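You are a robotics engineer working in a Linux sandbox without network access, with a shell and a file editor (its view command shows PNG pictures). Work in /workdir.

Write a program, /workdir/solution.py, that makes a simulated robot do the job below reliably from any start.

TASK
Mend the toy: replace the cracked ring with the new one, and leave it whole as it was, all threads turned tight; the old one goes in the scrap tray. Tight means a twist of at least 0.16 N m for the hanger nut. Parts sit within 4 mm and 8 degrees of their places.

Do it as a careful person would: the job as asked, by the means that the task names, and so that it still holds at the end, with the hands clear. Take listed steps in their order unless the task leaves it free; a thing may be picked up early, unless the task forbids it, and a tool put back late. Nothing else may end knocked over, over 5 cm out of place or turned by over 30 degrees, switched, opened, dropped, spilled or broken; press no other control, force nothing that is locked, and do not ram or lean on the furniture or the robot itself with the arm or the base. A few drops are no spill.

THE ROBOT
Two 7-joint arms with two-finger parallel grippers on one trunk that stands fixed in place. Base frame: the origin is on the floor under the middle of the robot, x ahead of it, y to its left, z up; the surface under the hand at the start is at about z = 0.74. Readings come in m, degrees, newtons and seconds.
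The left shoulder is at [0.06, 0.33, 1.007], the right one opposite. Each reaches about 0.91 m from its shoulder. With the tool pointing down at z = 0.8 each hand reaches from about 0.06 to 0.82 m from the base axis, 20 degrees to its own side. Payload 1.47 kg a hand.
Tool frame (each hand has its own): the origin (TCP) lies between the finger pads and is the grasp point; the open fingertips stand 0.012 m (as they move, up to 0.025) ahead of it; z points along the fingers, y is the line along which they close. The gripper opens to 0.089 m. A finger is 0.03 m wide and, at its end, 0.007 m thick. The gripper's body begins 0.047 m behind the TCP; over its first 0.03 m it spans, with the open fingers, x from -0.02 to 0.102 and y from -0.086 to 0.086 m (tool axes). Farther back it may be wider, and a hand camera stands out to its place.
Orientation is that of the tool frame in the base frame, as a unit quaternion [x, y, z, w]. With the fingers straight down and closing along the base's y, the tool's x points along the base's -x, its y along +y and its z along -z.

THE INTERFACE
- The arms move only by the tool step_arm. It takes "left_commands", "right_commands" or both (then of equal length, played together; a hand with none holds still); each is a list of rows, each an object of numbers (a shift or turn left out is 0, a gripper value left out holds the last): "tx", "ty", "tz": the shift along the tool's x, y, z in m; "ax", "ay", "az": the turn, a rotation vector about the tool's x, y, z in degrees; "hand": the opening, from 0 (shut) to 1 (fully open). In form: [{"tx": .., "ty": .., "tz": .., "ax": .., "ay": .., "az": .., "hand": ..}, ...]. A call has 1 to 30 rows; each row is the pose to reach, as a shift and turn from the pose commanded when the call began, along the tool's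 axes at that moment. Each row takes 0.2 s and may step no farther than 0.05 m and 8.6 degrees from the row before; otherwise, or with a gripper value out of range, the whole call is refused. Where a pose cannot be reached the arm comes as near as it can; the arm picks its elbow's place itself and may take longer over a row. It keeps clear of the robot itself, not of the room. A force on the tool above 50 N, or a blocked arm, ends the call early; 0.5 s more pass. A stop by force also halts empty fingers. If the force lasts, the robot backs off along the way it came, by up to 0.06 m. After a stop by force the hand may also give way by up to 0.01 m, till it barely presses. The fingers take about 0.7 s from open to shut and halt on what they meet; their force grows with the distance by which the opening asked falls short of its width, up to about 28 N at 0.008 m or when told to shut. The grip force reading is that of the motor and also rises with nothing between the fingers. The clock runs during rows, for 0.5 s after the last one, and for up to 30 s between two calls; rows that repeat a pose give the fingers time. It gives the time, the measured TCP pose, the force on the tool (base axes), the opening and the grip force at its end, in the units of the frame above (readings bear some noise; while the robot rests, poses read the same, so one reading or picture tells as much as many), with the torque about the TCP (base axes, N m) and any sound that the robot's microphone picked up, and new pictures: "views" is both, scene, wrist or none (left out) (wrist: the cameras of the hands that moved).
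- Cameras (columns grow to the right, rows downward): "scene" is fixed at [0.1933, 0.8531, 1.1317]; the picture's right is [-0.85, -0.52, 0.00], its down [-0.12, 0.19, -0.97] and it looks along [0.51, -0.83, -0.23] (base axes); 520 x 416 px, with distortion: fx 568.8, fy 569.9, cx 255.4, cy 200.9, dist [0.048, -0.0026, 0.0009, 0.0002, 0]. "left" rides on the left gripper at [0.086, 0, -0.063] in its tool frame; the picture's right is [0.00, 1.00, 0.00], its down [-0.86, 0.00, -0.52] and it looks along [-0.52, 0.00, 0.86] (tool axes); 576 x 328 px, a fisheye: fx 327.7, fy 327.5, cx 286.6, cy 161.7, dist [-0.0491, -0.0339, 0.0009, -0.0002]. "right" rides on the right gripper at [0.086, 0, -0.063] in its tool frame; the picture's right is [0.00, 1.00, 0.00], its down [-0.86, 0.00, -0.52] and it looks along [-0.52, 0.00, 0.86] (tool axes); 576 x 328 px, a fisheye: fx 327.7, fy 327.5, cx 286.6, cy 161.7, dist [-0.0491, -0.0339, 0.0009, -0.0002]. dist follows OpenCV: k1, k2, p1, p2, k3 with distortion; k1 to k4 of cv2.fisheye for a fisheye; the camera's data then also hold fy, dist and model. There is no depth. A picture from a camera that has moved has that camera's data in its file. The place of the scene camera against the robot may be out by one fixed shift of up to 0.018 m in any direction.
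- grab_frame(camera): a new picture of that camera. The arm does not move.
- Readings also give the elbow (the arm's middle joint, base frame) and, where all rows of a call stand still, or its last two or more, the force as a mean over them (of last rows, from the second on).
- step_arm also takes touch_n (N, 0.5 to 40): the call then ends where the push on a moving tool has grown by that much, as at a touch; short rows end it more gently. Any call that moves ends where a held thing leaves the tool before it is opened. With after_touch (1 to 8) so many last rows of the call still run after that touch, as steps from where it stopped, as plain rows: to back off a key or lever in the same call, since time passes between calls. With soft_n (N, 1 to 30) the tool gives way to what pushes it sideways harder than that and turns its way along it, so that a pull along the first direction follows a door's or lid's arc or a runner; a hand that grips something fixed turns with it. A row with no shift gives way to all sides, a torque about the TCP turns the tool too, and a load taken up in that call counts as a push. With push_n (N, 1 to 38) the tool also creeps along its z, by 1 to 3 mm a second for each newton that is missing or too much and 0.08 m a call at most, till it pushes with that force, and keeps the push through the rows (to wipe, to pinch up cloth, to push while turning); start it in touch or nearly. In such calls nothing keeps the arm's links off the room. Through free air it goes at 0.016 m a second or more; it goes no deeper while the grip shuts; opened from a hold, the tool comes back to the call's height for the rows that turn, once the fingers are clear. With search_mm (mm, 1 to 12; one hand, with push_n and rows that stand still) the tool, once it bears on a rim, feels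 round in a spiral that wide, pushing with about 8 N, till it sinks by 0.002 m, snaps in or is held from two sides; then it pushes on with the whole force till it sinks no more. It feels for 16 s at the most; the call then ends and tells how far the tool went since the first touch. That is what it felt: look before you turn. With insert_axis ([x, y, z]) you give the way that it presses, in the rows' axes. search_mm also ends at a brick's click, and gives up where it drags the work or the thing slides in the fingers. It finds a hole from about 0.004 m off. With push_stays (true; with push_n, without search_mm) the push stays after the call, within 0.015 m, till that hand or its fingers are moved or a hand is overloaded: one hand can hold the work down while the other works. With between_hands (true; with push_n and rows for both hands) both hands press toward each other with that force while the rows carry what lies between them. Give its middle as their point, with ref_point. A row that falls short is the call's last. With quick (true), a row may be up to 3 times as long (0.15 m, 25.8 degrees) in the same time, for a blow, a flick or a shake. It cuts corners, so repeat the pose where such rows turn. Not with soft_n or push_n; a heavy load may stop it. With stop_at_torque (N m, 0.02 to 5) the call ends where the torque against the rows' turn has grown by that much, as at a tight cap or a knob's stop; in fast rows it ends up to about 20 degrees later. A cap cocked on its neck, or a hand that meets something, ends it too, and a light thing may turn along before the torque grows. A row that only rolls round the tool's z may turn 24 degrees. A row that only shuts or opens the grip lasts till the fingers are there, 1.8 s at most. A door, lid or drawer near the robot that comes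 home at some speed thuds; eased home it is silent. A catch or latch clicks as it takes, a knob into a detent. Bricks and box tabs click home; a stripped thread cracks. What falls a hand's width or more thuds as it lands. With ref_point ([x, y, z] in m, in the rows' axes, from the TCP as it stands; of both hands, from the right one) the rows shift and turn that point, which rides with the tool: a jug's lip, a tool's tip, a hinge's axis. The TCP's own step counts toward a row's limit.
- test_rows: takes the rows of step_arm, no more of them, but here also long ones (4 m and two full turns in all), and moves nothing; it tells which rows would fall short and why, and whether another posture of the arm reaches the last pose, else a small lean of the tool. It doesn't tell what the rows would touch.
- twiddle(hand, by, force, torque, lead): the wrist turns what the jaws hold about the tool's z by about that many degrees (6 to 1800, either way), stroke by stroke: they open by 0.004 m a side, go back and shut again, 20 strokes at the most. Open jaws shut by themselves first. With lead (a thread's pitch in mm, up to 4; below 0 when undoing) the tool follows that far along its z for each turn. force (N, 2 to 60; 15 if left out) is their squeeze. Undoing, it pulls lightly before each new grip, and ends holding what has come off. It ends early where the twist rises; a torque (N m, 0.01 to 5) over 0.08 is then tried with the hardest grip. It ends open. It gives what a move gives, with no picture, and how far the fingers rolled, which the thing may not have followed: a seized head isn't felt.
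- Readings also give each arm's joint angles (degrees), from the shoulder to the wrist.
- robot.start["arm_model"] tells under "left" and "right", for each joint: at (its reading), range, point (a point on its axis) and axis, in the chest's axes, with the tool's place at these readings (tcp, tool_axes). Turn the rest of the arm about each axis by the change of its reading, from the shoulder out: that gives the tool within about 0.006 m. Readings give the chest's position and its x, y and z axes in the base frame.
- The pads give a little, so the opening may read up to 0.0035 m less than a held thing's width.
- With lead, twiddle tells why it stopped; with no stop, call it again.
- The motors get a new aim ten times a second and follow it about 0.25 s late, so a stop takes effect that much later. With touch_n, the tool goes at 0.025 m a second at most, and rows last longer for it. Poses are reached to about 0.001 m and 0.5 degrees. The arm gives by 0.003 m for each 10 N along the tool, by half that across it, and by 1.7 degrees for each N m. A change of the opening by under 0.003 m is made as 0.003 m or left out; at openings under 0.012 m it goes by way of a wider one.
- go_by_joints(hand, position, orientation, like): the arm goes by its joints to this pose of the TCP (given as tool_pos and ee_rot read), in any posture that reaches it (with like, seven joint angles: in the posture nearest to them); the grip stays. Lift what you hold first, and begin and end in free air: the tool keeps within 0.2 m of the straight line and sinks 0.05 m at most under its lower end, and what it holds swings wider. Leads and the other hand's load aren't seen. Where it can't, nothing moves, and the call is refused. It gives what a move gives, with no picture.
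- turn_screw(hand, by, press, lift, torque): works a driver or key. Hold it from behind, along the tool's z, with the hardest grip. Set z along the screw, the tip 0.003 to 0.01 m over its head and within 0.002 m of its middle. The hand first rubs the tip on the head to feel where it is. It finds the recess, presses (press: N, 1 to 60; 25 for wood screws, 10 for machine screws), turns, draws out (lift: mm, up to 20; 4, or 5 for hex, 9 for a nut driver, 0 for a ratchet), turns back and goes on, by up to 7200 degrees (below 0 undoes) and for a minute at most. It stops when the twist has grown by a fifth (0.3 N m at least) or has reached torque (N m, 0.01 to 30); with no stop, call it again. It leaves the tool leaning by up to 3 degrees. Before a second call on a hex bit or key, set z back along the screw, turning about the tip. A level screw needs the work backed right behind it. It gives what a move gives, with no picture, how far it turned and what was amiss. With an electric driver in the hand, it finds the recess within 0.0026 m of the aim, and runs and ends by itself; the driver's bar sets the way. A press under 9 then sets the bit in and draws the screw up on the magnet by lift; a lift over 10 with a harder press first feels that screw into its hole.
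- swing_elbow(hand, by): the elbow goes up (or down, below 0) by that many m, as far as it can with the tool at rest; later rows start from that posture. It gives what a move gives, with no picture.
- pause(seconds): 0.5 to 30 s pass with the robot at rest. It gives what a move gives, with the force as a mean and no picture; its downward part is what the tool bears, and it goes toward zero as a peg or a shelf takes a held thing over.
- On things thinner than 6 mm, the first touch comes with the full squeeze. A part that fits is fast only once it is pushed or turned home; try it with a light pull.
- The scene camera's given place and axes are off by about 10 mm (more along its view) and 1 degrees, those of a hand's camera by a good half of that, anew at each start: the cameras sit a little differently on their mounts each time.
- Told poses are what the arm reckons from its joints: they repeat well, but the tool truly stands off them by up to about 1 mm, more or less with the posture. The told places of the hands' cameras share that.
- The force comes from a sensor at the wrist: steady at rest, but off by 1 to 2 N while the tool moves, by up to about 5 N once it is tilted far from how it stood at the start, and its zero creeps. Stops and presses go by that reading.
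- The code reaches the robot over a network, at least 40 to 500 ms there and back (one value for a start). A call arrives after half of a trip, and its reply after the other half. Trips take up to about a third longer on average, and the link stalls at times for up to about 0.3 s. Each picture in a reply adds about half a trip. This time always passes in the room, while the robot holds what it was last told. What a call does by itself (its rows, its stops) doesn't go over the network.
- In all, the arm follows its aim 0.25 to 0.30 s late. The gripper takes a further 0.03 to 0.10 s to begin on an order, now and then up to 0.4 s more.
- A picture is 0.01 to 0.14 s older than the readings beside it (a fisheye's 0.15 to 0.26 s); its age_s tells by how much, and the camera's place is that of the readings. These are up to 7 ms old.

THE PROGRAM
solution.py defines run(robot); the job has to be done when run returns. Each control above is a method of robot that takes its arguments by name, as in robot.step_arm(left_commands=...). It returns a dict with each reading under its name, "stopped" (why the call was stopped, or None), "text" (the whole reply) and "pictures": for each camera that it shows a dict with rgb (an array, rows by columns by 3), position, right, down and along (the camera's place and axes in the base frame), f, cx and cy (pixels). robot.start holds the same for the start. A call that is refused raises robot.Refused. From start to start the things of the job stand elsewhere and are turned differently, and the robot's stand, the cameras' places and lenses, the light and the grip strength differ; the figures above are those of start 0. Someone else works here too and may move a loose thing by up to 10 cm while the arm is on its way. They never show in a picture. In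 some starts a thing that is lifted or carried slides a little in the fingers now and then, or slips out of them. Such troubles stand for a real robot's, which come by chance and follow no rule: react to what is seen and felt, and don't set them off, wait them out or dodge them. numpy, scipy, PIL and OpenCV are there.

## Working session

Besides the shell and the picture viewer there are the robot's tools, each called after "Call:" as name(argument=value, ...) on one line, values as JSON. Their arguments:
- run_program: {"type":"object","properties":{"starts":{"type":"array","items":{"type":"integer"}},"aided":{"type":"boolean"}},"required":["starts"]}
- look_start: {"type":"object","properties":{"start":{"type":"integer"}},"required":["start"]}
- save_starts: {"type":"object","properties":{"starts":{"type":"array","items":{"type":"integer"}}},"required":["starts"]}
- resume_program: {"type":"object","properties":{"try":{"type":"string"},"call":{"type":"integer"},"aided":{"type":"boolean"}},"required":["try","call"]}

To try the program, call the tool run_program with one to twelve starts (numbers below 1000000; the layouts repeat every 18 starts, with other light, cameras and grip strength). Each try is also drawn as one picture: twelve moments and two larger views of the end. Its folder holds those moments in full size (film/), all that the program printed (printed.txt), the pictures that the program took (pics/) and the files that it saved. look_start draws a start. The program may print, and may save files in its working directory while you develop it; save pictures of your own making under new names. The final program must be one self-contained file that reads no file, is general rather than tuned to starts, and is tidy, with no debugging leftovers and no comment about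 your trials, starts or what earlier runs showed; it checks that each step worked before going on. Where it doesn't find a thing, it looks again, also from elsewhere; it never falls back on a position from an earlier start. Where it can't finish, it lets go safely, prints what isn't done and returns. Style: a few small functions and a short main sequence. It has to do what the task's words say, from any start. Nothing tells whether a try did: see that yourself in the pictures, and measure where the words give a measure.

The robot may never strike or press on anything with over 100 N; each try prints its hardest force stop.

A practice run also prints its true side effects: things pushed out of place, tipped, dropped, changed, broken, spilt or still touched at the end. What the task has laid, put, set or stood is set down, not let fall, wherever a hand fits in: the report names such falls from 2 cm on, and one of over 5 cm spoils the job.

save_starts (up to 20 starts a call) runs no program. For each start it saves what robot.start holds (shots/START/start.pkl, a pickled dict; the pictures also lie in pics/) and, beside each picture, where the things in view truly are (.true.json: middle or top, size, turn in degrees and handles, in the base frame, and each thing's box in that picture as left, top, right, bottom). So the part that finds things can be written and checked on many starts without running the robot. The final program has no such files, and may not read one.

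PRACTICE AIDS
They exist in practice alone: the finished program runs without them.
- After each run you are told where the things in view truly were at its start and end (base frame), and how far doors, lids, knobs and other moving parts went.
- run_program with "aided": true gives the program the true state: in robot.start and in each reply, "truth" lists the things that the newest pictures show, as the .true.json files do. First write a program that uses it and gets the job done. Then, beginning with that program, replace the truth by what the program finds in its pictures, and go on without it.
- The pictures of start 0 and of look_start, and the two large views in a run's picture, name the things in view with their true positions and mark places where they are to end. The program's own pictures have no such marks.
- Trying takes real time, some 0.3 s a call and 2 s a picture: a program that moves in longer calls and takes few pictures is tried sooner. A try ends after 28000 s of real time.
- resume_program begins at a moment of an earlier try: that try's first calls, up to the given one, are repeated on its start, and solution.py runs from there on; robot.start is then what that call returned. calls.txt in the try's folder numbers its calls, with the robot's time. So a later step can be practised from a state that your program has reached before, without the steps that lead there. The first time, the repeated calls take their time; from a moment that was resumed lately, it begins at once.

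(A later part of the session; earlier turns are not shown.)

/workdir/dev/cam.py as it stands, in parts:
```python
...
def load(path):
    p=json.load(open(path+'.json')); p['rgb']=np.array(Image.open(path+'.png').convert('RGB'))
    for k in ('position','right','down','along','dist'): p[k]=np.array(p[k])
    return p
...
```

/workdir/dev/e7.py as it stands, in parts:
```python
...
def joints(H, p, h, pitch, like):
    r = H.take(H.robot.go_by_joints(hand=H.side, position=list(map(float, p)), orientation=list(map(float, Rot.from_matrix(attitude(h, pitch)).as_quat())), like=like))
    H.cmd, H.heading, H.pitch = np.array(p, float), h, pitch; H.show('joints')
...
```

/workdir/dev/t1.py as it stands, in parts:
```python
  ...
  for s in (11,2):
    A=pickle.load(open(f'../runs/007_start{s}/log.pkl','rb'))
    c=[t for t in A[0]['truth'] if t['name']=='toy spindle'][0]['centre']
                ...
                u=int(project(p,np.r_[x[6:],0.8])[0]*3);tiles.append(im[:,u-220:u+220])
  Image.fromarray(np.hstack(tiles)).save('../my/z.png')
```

```bash
mkdir -p /workdir/src; cd /workdir/src; cat > a_base.py <<'E'
"""Mend the stacking toy: swap its cracked ring for the new one and tighten the hanger nut."""
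import cv2
import numpy as np
from scipy import ndimage
from scipy.optimize import least_squares
from scipy.spatial.transform import Rotation

UP = np.array([0.0, 0.0, 1.0])
TABLE = 0.74
HUB, SHOULDER, TIP = 0.030, 0.162, 0.178  # heights on the spindle, from its foot
TILTED, STEEP, UPRIGHT = 46, 70, 90       # pitches of a hand; tilted, it clears the shaft
LOW, HIGH = 0.85, 1.0                     # tool heights that clear loose parts, and the whole toy

# Colours as tints (log red/green, log green/blue), each followed by its two spreads.
COLOURS = {
    'wood': (0.22, 0.42, 0.09, 0.11), 'grey': (-0.02, 0.0, 0.09, 0.10),
    'red': (1.10, 0.0, 0.35, 0.20), 'green': (-0.85, 0.58, 0.30, 0.20),
    'pale': (-0.38, 0.22, 0.14, 0.13), 'pink': (0.20, 0.06, 0.10, 0.10),
    'yellow': (0.20, 1.30, 0.15, 0.35), 'brown': (0.48, 0.33, 0.12, 0.13),
}


class Trouble(Exception):
    """A step did not work out; the job goes on from a fresh look."""


# ---------------------------------------------------------------- geometry

def level(heading):
    return np.array([np.cos(np.radians(heading)), np.sin(np.radians(heading)), 0.0])


def bearing(vector):
    return np.degrees(np.arctan2(vector[1], vector[0]))


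def wrap(angle, period):
    return (angle + period / 2) % period - period / 2


def at_height(point, z):
    return np.array([point[0], point[1], z])


def apart(a, b):
    return np.hypot(a[0] - b[0], a[1] - b[1])


def attitude(heading, pitch):
    """Tool axes as columns: fingers pitched down along the heading, closing level, camera below."""
    z = level(heading) * np.cos(np.radians(pitch)) - UP * np.sin(np.radians(pitch))
    y = level(heading + 90)
    return np.column_stack([np.cross(y, z), y, z])


def circle(radius, z, count=48):
    return np.array([radius * level(a) + z * UP for a in np.arange(count) * 360 / count])


def drum(radius, low, high, chamfer, count=48):
    return np.vstack([circle(radius - chamfer, low, count), circle(radius, low + chamfer, count),
                      circle(radius, high - chamfer, count), circle(radius - chamfer, high, count)])


def placed(points, pose):
    """Points of a thing in the base frame; a pose is x, y, z, yaw and two tilts."""
    return points @ Rotation.from_euler('zxy', pose[3:], degrees=True).as_matrix().T + pose[:3]


E
cat > b_vision.py <<'E'
# ---------------------------------------------------------------- pictures

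class View:
    """A picture with its camera; mount corrects the camera's told place and axes."""

    def __init__(self, picture, mount):
        self.picture, self.mount = picture, mount
        self.eye = np.array(picture['position'])
        self.axes = np.array([picture['right'], picture['down'], picture['along']]).T
        self.rgb = cv2.GaussianBlur(picture['rgb'].astype(np.float32), (0, 0), 0.7)

    def project(self, points, mount=None):
        mount = self.mount if mount is None else mount
        rays = ((points - self.eye) @ self.axes - mount[:3]) @ Rotation.from_rotvec(mount[3:]).as_matrix()
        off_axis = np.linalg.norm(rays[..., :2], axis=-1) + 1e-12
        angle = np.arctan2(off_axis, rays[..., 2])
        lens, k = self.picture, self.picture['dist']
        if lens['model'] == 'fisheye':
            radius = angle * np.polyval([k[3], k[2], k[1], k[0], 1], angle ** 2)
        else:
            slope = np.tan(np.minimum(angle, 1.0))
            radius = slope * np.polyval([k[4], k[1], k[0], 1], slope ** 2)
        radius = np.where(angle < 1.1, radius, 9.0)
        return rays[..., :2] * (radius / off_axis)[..., None] * [lens['f'], lens['fy']] + [lens['cx'], lens['cy']]

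    def sample(self, pixels):
        """Colours at a table of pixel places, NaN outside the picture."""
        return cv2.remap(self.rgb, pixels.astype(np.float32), None, cv2.INTER_LINEAR,
                         borderMode=cv2.BORDER_CONSTANT, borderValue=(np.nan,) * 3)

    def shows(self, colour, points):
        return likeness(self.sample(self.project(points)), colour)

    def outline(self, points, pose):
        """Points of a convex piece that lie on its silhouette, their pixels and outward normals."""
        world = placed(points, pose)
        rays = world - self.eye
        ahead = rays.mean(0) / np.linalg.norm(rays.mean(0))
        side = np.cross(self.axes[:, 1], ahead)
        flat = np.column_stack([rays @ side, rays @ np.cross(ahead, side)]) / (rays @ ahead)[:, None]
        hull = cv2.convexHull((1000 * flat).astype(np.float32), returnPoints=False).ravel()
        hull = np.append(hull, hull[0])
        run = np.append(0, np.cumsum(np.linalg.norm(np.diff(flat[hull], axis=0), axis=1)))
        marks = np.linspace(0, run[-1], 96, endpoint=False)
        rim = np.column_stack([np.interp(marks, run, points[hull, k]) for k in range(3)])
        pixels = self.project(placed(rim, pose))
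        normals = (np.roll(pixels, -1, 0) - np.roll(pixels, 1, 0))[:, ::-1] * [1, -1]
        return rim, pixels, normals / (np.linalg.norm(normals, axis=1)[:, None] + 1e-9)

    def edges(self, pieces, pose, reach):
        """Silhouette points in view, where their edges really lie (or NaN), and their normals."""
        outlines = [self.outline(points, pose) for points, _ in pieces]
        steps = np.arange(-reach - 3, reach + 3.1, 0.5)
        for (_, colour), (rim, pixels, normals) in zip(pieces, outlines):
            keep = np.all((pixels > 4) & (pixels < np.array(self.rgb.shape[1::-1]) - 5), axis=1)
            for _, other, _ in outlines:
                if other is not pixels:
                    cover = other.astype(np.float32)
                    keep &= [cv2.pointPolygonTest(cover, tuple(p), True) < -1 for p in pixels]
            if colour and keep.any():
                rim, pixels, normals = rim[keep], pixels[keep], normals[keep]
                lines = pixels[:, None] + steps[:, None] * normals[:, None]
                along = (normals[:, ::-1] * [1, -1])[:, None]
                profiles = np.mean([self.sample(lines + k * along) for k in (-1, 0, 1)], axis=0)
                shifts = steps[0] + 0.5 * colour_ends(profiles, colour)
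                yield rim, pixels + shifts[:, None] * normals, normals


def likeness(rgb, colour):
    """How surely pixels have this colour rather than another, from 0 to 1."""
    tint = -np.diff(np.log(rgb + 12.0), axis=-1)
    odds = {name: (1 + np.sum(((tint - c[:2]) / c[2:]) ** 2, axis=-1) / 6) ** -4
            for name, c in COLOURS.items()}
    return odds[colour] / (sum(odds.values()) + 0.005)


def colour_ends(profiles, colour):
    """Fractional index at which each profile leaves the colour, NaN where it does not."""
    like = likeness(profiles, colour)
    inner, outer = like[:, 2:-10], like[:, 10:-2]
    slope = np.nan_to_num(np.linalg.norm(profiles[:, 7:-5] - profiles[:, 5:-7], axis=-1))
    score = np.nan_to_num(slope * np.maximum(inner - outer, 0) * np.sqrt(inner))
    rows, best = np.arange(len(score)), score.argmax(1)
    for _ in range(4):
        best = np.clip(best, 1, slope.shape[1] - 2)
        before, peak, after = (slope[rows, best + k] for k in (-1, 0, 1))
        index = 6 + best + 0.5 * (before - after) / (before - 2 * peak + after - 1e-6)
        best = best - 1 + np.argmax([before, peak, after], axis=0)
    return np.where((score.max(1) > 1.5) & (peak >= np.maximum(before, after)), index, np.nan)


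def fit(views, pieces, pose, leeway, mount_leeway=None):
    """Fit coloured pieces to the edges in the views, and the views' common mount if it has leeway.

    Returns the pose and the share of the silhouettes that the edges bear out."""
    first = np.append(pose, views[0].mount)
    scale = np.append(leeway, mount_leeway or np.zeros(6))
    loose = np.eye(12)[:, scale > 0] * scale[:, None]
    change = np.zeros(loose.shape[1])

    def misses(change):
        pose, mount = np.split(first + loose @ change, 2)
        return np.concatenate([[np.nan]] + [
            np.sum((view.project(placed(rim, pose), mount if mount_leeway else None) - found) * normals, 1)
            for view, rim, found, normals in edges])

    for reach in (18, 10, 5, 3, 3):
        edges = [(view, *edge) for view in views for edge in view.edges(pieces, pose, reach)]
        change = least_squares(lambda c: np.append(np.nan_to_num(misses(c)), c), change,
                               loss='soft_l1', f_scale=reach / 6).x
        pose, mount = np.split(first + loose @ change, 2)
        if mount_leeway:
            views[0].mount[:] = mount
    miss = np.abs(misses(change))
    return pose, np.sum(np.exp(-0.5 * np.nan_to_num(miss, nan=9.0) ** 2)) / max(len(miss), 24)


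E
cat > c_things.py <<'E'
# ---------------------------------------------------------------- things

class Thing:
    """Something on the table: its convex shape, its colour, and the height at which it is gripped."""

    def __init__(self, name, colour, shape, grip=0.030, lobes=0):
        self.name, self.colour, self.shape, self.grip, self.lobes = name, colour, shape, grip, lobes
        self.radius = np.linalg.norm(shape[:, :2], axis=1).max()
        self.height = shape[:, 2].max()
        self.pose = None

    def pieces(self):
        return [(self.shape, self.colour)]

    def probes(self):
        """Points that have the thing's colour from most sides."""
        return circle(0.55 * self.radius, self.height / 2, 8)

    def columns(self):
        """Upright cylinders that enclose it: x, y, radius, top."""
        return [(*self.pose[:2], self.radius, self.pose[2] + self.height)]


class Toy(Thing):
    """The spindle with the parts that are on it."""

    def __init__(self):
        super().__init__('toy', 'red', drum(0.048, 0, 0.006, 0.0015), grip=0.196)
        self.stack = []

    def seat(self, count=None):
        """Height over the foot at which a part rests on so many others."""
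        return HUB + sum(part.height for part in self.stack[:count])

    def pieces(self):
        parts = [(part.shape + self.seat(i) * UP, None if part.lobes else part.colour)
                 for i, part in enumerate(self.stack)]
        top = (drum(0.012, self.seat(), max(TIP, self.seat() + 0.028), 0), None)
        return [(self.shape, 'red'), (drum(0.024, 0.006, HUB, 0), 'red'), top] + parts

    def probes(self):
        return circle(0.038, 0.005, 12)

    def columns(self):
        sizes = [(self.radius, self.height), (0.028, self.seat()), (0.014, max(TIP, self.seat() + 0.028))]
        return [(*self.pose[:2], radius, TABLE + top) for radius, top in sizes]


def ring(name, colour):
    return Thing(name, colour, drum(0.0275, 0, 0.026, 0.002, 8), lobes=8)


def lick(name, colour):
    return Thing(name, colour, drum(0.028, 0, 0.042, 0.002), grip=0.034)


def scrap_tray():
    corners = [drum(0.006, 0, 0.030, 0, 12) + [x, y, 0] for x in (-0.059, 0.059) for y in (-0.049, 0.049)]
    return Thing('scrap tray', 'grey', np.vstack(corners), lobes=2)


def table_grid(cell):
    x, y = np.meshgrid(np.arange(0.25, 0.95, cell), np.arange(-0.40, 0.80, cell), indexing='ij')
    return np.stack([x, y, np.full_like(x, TABLE)], axis=-1)


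def find(thing, views):
    """Where on the table the views show the thing's colour with bare wood around, and how clearly."""
    grid = table_grid(0.006).reshape(-1, 1, 3)
    around = circle(thing.radius + 0.018, thing.height / 3, 12)
    score, count = 0, 1
    for view in views:
        inside = view.shows(thing.colour, grid + thing.probes())
        outside = np.nan_to_num(view.shows('wood', grid + around))
        score = score + np.nan_to_num(inside).mean(1) * outside.mean(1)
        count = count + np.isfinite(inside).mean(1)
    best = np.argmax(score / count)
    return grid[best, 0], (score / count)[best]


E
cat a_base.py b_vision.py c_things.py > ../dev/v.py
cd ../dev; cat > t4.py <<'E'
from v import *
import pickle, json, sys, time
def truth(s):
    T={}
    for c in ('scene','left','right'):
        for t in json.load(open(f'../shots/{s}/pics/000_{c}.true.json'))['things']: T[t['name']]=t
    tr=T.get('toy scrap') or T.get('scrap tray')
    return dict(toy=T['toy spindle']['centre'],ring=T['ring']['centre'],tray=tr.get('top') or tr['centre'],trayyaw=tr['yaw'],ringyaw=T['ring']['yaw'])
if __name__=='__main__':
  for s in range(int(sys.argv[1]),int(sys.argv[2])):
    st=pickle.load(open(f'../shots/{s}/start.pkl','rb')); T=truth(s)
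    views=[View(st['pictures'][c],np.zeros(6)) for c in ('left','right','scene')]
    t0=time.time(); out=[]
    for k,th in (('toy',Toy()),('ring',ring('new','green')),('tray',scrap_tray())):
        p,sc=find(th,views); out.append(f'{k} {np.round((p[:2]-T[k][:2])*1000)} {sc:.2f}')
    for th in (ring('c','pale'),ring('y','yellow'),lick('p','pink'),lick('b','brown')):
        p,sc=find(th,views); out.append(f'{th.colour} {sc:.2f}')
    print(s,*out,round(time.time()-t0,1),sep=' | ')
E
python3 t4.py 0 18
```

```text
0 | toy [7. 1.] 0.39 | ring [ 9. -3.] 0.52 | tray [ 21. -18.] 0.40 | pale 0.09 | yellow 0.14 | pink 0.14 | brown 0.13 | 3.3
1 | toy [-3.  3.] 0.30 | ring [ 6. -6.] 0.42 | tray [ -1. -14.] 0.35 | pale 0.10 | yellow 0.13 | pink 0.12 | brown 0.14 | 3.1
2 | toy [-15.   4.] 0.30 | ring [3. 1.] 0.53 | tray [10.  2.] 0.50 | pale 0.07 | yellow 0.11 | pink 0.13 | brown 0.10 | 3.2
3 | toy [9. 0.] 0.33 | ring [ 2. -1.] 0.50 | tray [ 13. -14.] 0.48 | pale 0.06 | yellow 0.10 | pink 0.13 | brown 0.11 | 3.1
4 | toy [ 1. -1.] 0.35 | ring [-5. -2.] 0.46 | tray [11.  4.] 0.47 | pale 0.08 | yellow 0.14 | pink 0.15 | brown 0.14 | 3.2
5 | toy [-5. -1.] 0.30 | ring [ 1. -1.] 0.52 | tray [ 3. -4.] 0.46 | pale 0.07 | yellow 0.12 | pink 0.13 | brown 0.10 | 3.2
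6 | toy [-6.  1.] 0.31 | ring [-3.  2.] 0.47 | tray [-5.  4.] 0.39 | pale 0.09 | yellow 0.12 | pink 0.12 | brown 0.12 | 3.2
7 | toy [ 2. -3.] 0.25 | ring [7. 3.] 0.43 | tray [13. -2.] 0.42 | pale 0.04 | yellow 0.10 | pink 0.13 | brown 0.11 | 3.1
8 | toy [ 1. -2.] 0.30 | ring [16.  5.] 0.51 | tray [ 9. -6.] 0.46 | pale 0.05 | yellow 0.12 | pink 0.12 | brown 0.11 | 3.2
9 | toy [-7. -6.] 0.27 | ring [-4. -7.] 0.49 | tray [-1. 15.] 0.45 | pale 0.05 | yellow 0.13 | pink 0.13 | brown 0.08 | 3.1
10 | toy [-8.  3.] 0.30 | ring [-4.  1.] 0.37 | tray [ -9. -14.] 0.48 | pale 0.06 | yellow 0.11 | pink 0.09 | brown 0.11 | 3.0
11 | toy [-2.  4.] 0.30 | ring [8. 6.] 0.48 | tray [ 3. -4.] 0.49 | pale 0.04 | yellow 0.09 | pink 0.12 | brown 0.12 | 3.1
12 | toy [-2. 10.] 0.31 | ring [-1.  2.] 0.54 | tray [5. 4.] 0.50 | pale 0.06 | yellow 0.13 | pink 0.11 | brown 0.08 | 3.2
13 | toy [-8. -3.] 0.31 | ring [-6. -9.] 0.56 | tray [  5. -14.] 0.41 | pale 0.07 | yellow 0.14 | pink 0.12 | brown 0.13 | 3.0
14 | toy [-1. -5.] 0.23 | ring [ 3. -6.] 0.40 | tray [ -5. -16.] 0.43 | pale 0.06 | yellow 0.10 | pink 0.10 | brown 0.10 | 3.0
15 | toy [ 0. -9.] 0.32 | ring [10. -4.] 0.27 | tray [12. -7.] 0.47 | pale 0.06 | yellow 0.12 | pink 0.12 | brown 0.13 | 3.0
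16 | toy [-6. -5.] 0.26 | ring [ 2. -3.] 0.37 | tray [  5. -14.] 0.35 | pale 0.05 | yellow 0.12 | pink 0.14 | brown 0.13 | 3.1
17 | toy [2. 2.] 0.31 | ring [9. 6.] 0.33 | tray [10. -5.] 0.49 | pale 0.08 | yellow 0.12 | pink 0.10 | brown 0.09 | 3.5
```

```bash
cd /workdir/dev; cat > t5.py <<'E'
from v import *
import pickle, time
from PIL import Image
def overlay(view, pieces, pose, size=130, zoom=3):
    im=cv2.resize(view.picture['rgb'],None,fx=zoom,fy=zoom,interpolation=cv2.INTER_CUBIC)
    pt=lambda q: tuple(np.round(q*zoom+(zoom-1)/2).astype(int))
    allq=[]
    for V,c in pieces:
        for q in view.outline(V,pose)[1]: cv2.circle(im,pt(q),1,(0,0,255),-1); allq.append(q)
    for rim,found,n in view.edges(pieces,pose,3):
        for q in found:
            if np.isfinite(q[0]): cv2.circle(im,pt(q),1,(0,255,255),-1)
    allq=np.clip(allq,0,[575,327]); c=(np.min(allq,0)+np.max(allq,0))/2
    return cv2.getRectSubPix(im,(size*zoom,size*zoom),tuple(map(float,c*zoom)))
def mktoy():
    toy=Toy(); toy.stack=[ring('c','pale'),lick('p','pink'),ring('y','yellow'),lick('b','brown'),Thing('nut','red',drum(0.022,0,0.02,0.002,12),lobes=12)]
    return toy
if __name__=='__main__':
  tiles=[]
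  for s in (11,2,12,3):
    try: A=pickle.load(open(f'../runs/007_start{s}/log.pkl','rb'))
    except Exception as e: print(e); continue
    T={t['name']:t for a in A for t in a['truth']}
    c=np.array(T['toy spindle']['centre']); toy=mktoy()
    ml,mr=np.zeros(6),np.zeros(6); t0=time.time()
    L=[View(a['pic'],ml) for a in A if a['side']=='left']; R=[View(a['pic'],mr) for a in A if a['side']=='right']
    pose,q=fit(L,toy.pieces(),np.r_[c[:2]+0.006,TABLE,0,0,0],[.02,.02,0,0,0,0],[.006]*3+[.01]*3)
    print(s,len(L),len(R),'left',np.round(ml[:3]*1000,1),np.round(np.degrees(ml[3:]),2),np.round((pose[:2]-c[:2])*1000,1),round(q,2),round(time.time()-t0,1))
    for v in L:
        p,q=fit([v],toy.pieces(),pose+[0.008,-0.006,0,0,0,0],[.02,.02,0,0,0,0]); print('   single',np.round((p-pose)[:2]*1000,1),round(q,2))
    if len(R)<4: continue
    _,q=fit(R[:3],toy.pieces(),pose,[0]*6,[.006]*3+[.01]*3)
    print('   right',np.round(mr[:3]*1000,1),np.round(np.degrees(mr[3:]),2),round(q,2))
    g=ring('n','green'); gc=np.array(T['ring']['centre'])
    for v in (R[3],R[0],R[1],L[0],L[4]):
        r=[fit([v],g.pieces(),np.r_[gc[:2]+0.004,TABLE,y,0,0],[.02,.02,0,20,0,0]) for y in (0,22.5)]
        print('   ring',[(np.round((p[:2]-gc[:2])*1000,1).tolist(),round(wrap(p[3]-T['ring']['yaw'],45),1),round(q,2)) for p,q in r])
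        if v in (R[3],R[1]): tiles.append(overlay(v,g.pieces(),max(r,key=lambda x:x[1])[0],80,5))
  Image.fromarray(np.hstack(tiles[:4])).save('../my/z.png')
E
python3 t5.py
```

```text
11 7 4 left [ 2.  -4.  16.1] [-0.18 -0.36 -0.36] [-0.3  0.4] 0.77 0.6
   single [-0.   0.2] 0.8
   single [ 0.  -0.3] 0.92
   single [0.4 0.1] 0.87
   single [0.4 0.3] 0.84
   single [-0.1 -0.4] 0.72
   single [-0.3 -0.3] 0.7
   single [-0.   0.2] 0.83
   right [ 1.2 -3.  10.7] [-0.17 -0.1   0.15] 0.77
   ring [([-0.7, 1.9], np.float64(0.8), np.float64(0.92)), ([-0.7, 1.9], np.float64(0.8), np.float64(0.92))]
   ring [([-1.3, 0.2], np.float64(-4.4), np.float64(0.49)), ([-1.5, 0.2], np.float64(6.0), np.float64(0.48))]
   ring [([-2.9, -0.0], np.float64(7.1), np.float64(0.5)), ([-2.6, 0.0], np.float64(-5.3), np.float64(0.5))]
   ring [([-0.5, 0.9], np.float64(-1.1), np.float64(0.36)), ([-0.5, 1.0], np.float64(-5.6), np.float64(0.36))]
   ring [([-1.2, 0.5], np.float64(-0.4), np.float64(0.9)), ([-1.5, 0.8], np.float64(-16.6), np.float64(0.74))]
2 7 4 left [-6.7  4.6  4.2] [-0.25  0.21 -0.44] [-0.6  1.6] 0.85 0.6
   single [-0.4 -0.1] 0.91
   single [ 0.2 -0.1] 0.95
   single [0.1 0.1] 0.89
   single [-0.   0.2] 0.87
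   single [ 0.1 -0.5] 0.83
   single [ 0.  -0.2] 0.77
   single [ 0.2 -0. ] 0.84
   right [1.9 4.5 3.5] [-0.02 -0.24  0.06] 0.8
   ring [([0.4, 2.5], np.float64(0.2), np.float64(0.94)), ([0.4, 2.5], np.float64(0.3), np.float64(0.94))]
   ring [([-0.8, 1.1], np.float64(-0.4), np.float64(0.93)), ([-0.8, 1.1], np.float64(-0.2), np.float64(0.93))]
   ring [([0.0, 0.8], np.float64(-1.0), np.float64(0.89)), ([0.0, 0.8], np.float64(-1.0), np.float64(0.89))]
   ring [([-0.7, 1.1], np.float64(0.3), np.float64(0.84)), ([-0.7, 1.1], np.float64(0.3), np.float64(0.84))]
   ring [([0.3, 0.3], np.float64(21.5), np.float64(0.58)), ([0.4, 0.2], np.float64(21.8), np.float64(0.59))]
12 7 4 left [-57.4   5.7  -7.6] [ 0.93  0.31 -0.16] [ 28.6 -43.8] 0.68 0.6
   single [-0.  -0.2] 0.78
   single [ 0.1 -0.1] 0.74
   single [ 0.1 -0. ] 0.75
   single [ 0.1 -0.1] 0.74
   single [-0.2  0.4] 0.63
   single [2.6 0.7] 0.56
   single [0.6 0.3] 0.59
   right [23.4 24.1 81.6] [-0.23  0.01 -0.01] 0.07
   ring [([22.4, -19.4], np.float64(-10.2), np.float64(0.28)), ([22.3, -17.8], np.float64(18.6), np.float64(0.26))]
   ring [([15.7, 27.7], np.float64(-21.1), np.float64(0.29)), ([14.1, 30.8], np.float64(14.3), np.float64(0.32))]
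   ring [([17.1, 40.2], np.float64(8.2), np.float64(0.09)), ([15.4, 34.0], np.float64(0.6), np.float64(0.31))]
   ring [([4.0, 4.0], np.float64(-21.0), np.float64(0.0)), ([4.0, 4.0], np.float64(1.5), np.float64(0.0))]
   ring [([4.0, 4.0], np.float64(-21.0), np.float64(0.0)), ([4.0, 4.0], np.float64(1.5), np.float64(0.0))]
3 7 4 left [-14.3  -1.1  -0.3] [0.67 0.23 0.31] [  7.4 -16.6] 0.73 0.7
   single [ 0.1 -0. ] 0.72
   single [ 0.  -0.1] 0.71
   single [ 0.  -0.1] 0.69
   single [-0.  0.] 0.71
   single [-0.7  0.1] 0.78
   single [ 1.2 -0.2] 0.75
   single [0.3 0.2] 0.78
   right [-16.5  -6.6  -3.8] [-0.3   0.38  0.27] 0.79
   ring [([0.4, -18.0], np.float64(-1.1), np.float64(0.91)), ([0.4, -18.0], np.float64(-1.5), np.float64(0.91))]
   ring [([5.1, -16.9], np.float64(-1.3), np.float64(0.86)), ([5.1, -16.9], np.float64(-1.7), np.float64(0.86))]
   ring [([5.2, -16.7], np.float64(-1.2), np.float64(0.87)), ([5.2, -16.7], np.float64(-0.9), np.float64(0.87))]
   ring [([4.0, 4.0], np.float64(2.0), np.float64(0.0)), ([4.0, 4.0], np.float64(-20.5), np.float64(0.0))]
   ring [([4.0, 4.0], np.float64(2.0), np.float64(0.0)), ([4.0, 4.0], np.float64(-20.5), np.float64(0.0))]
```

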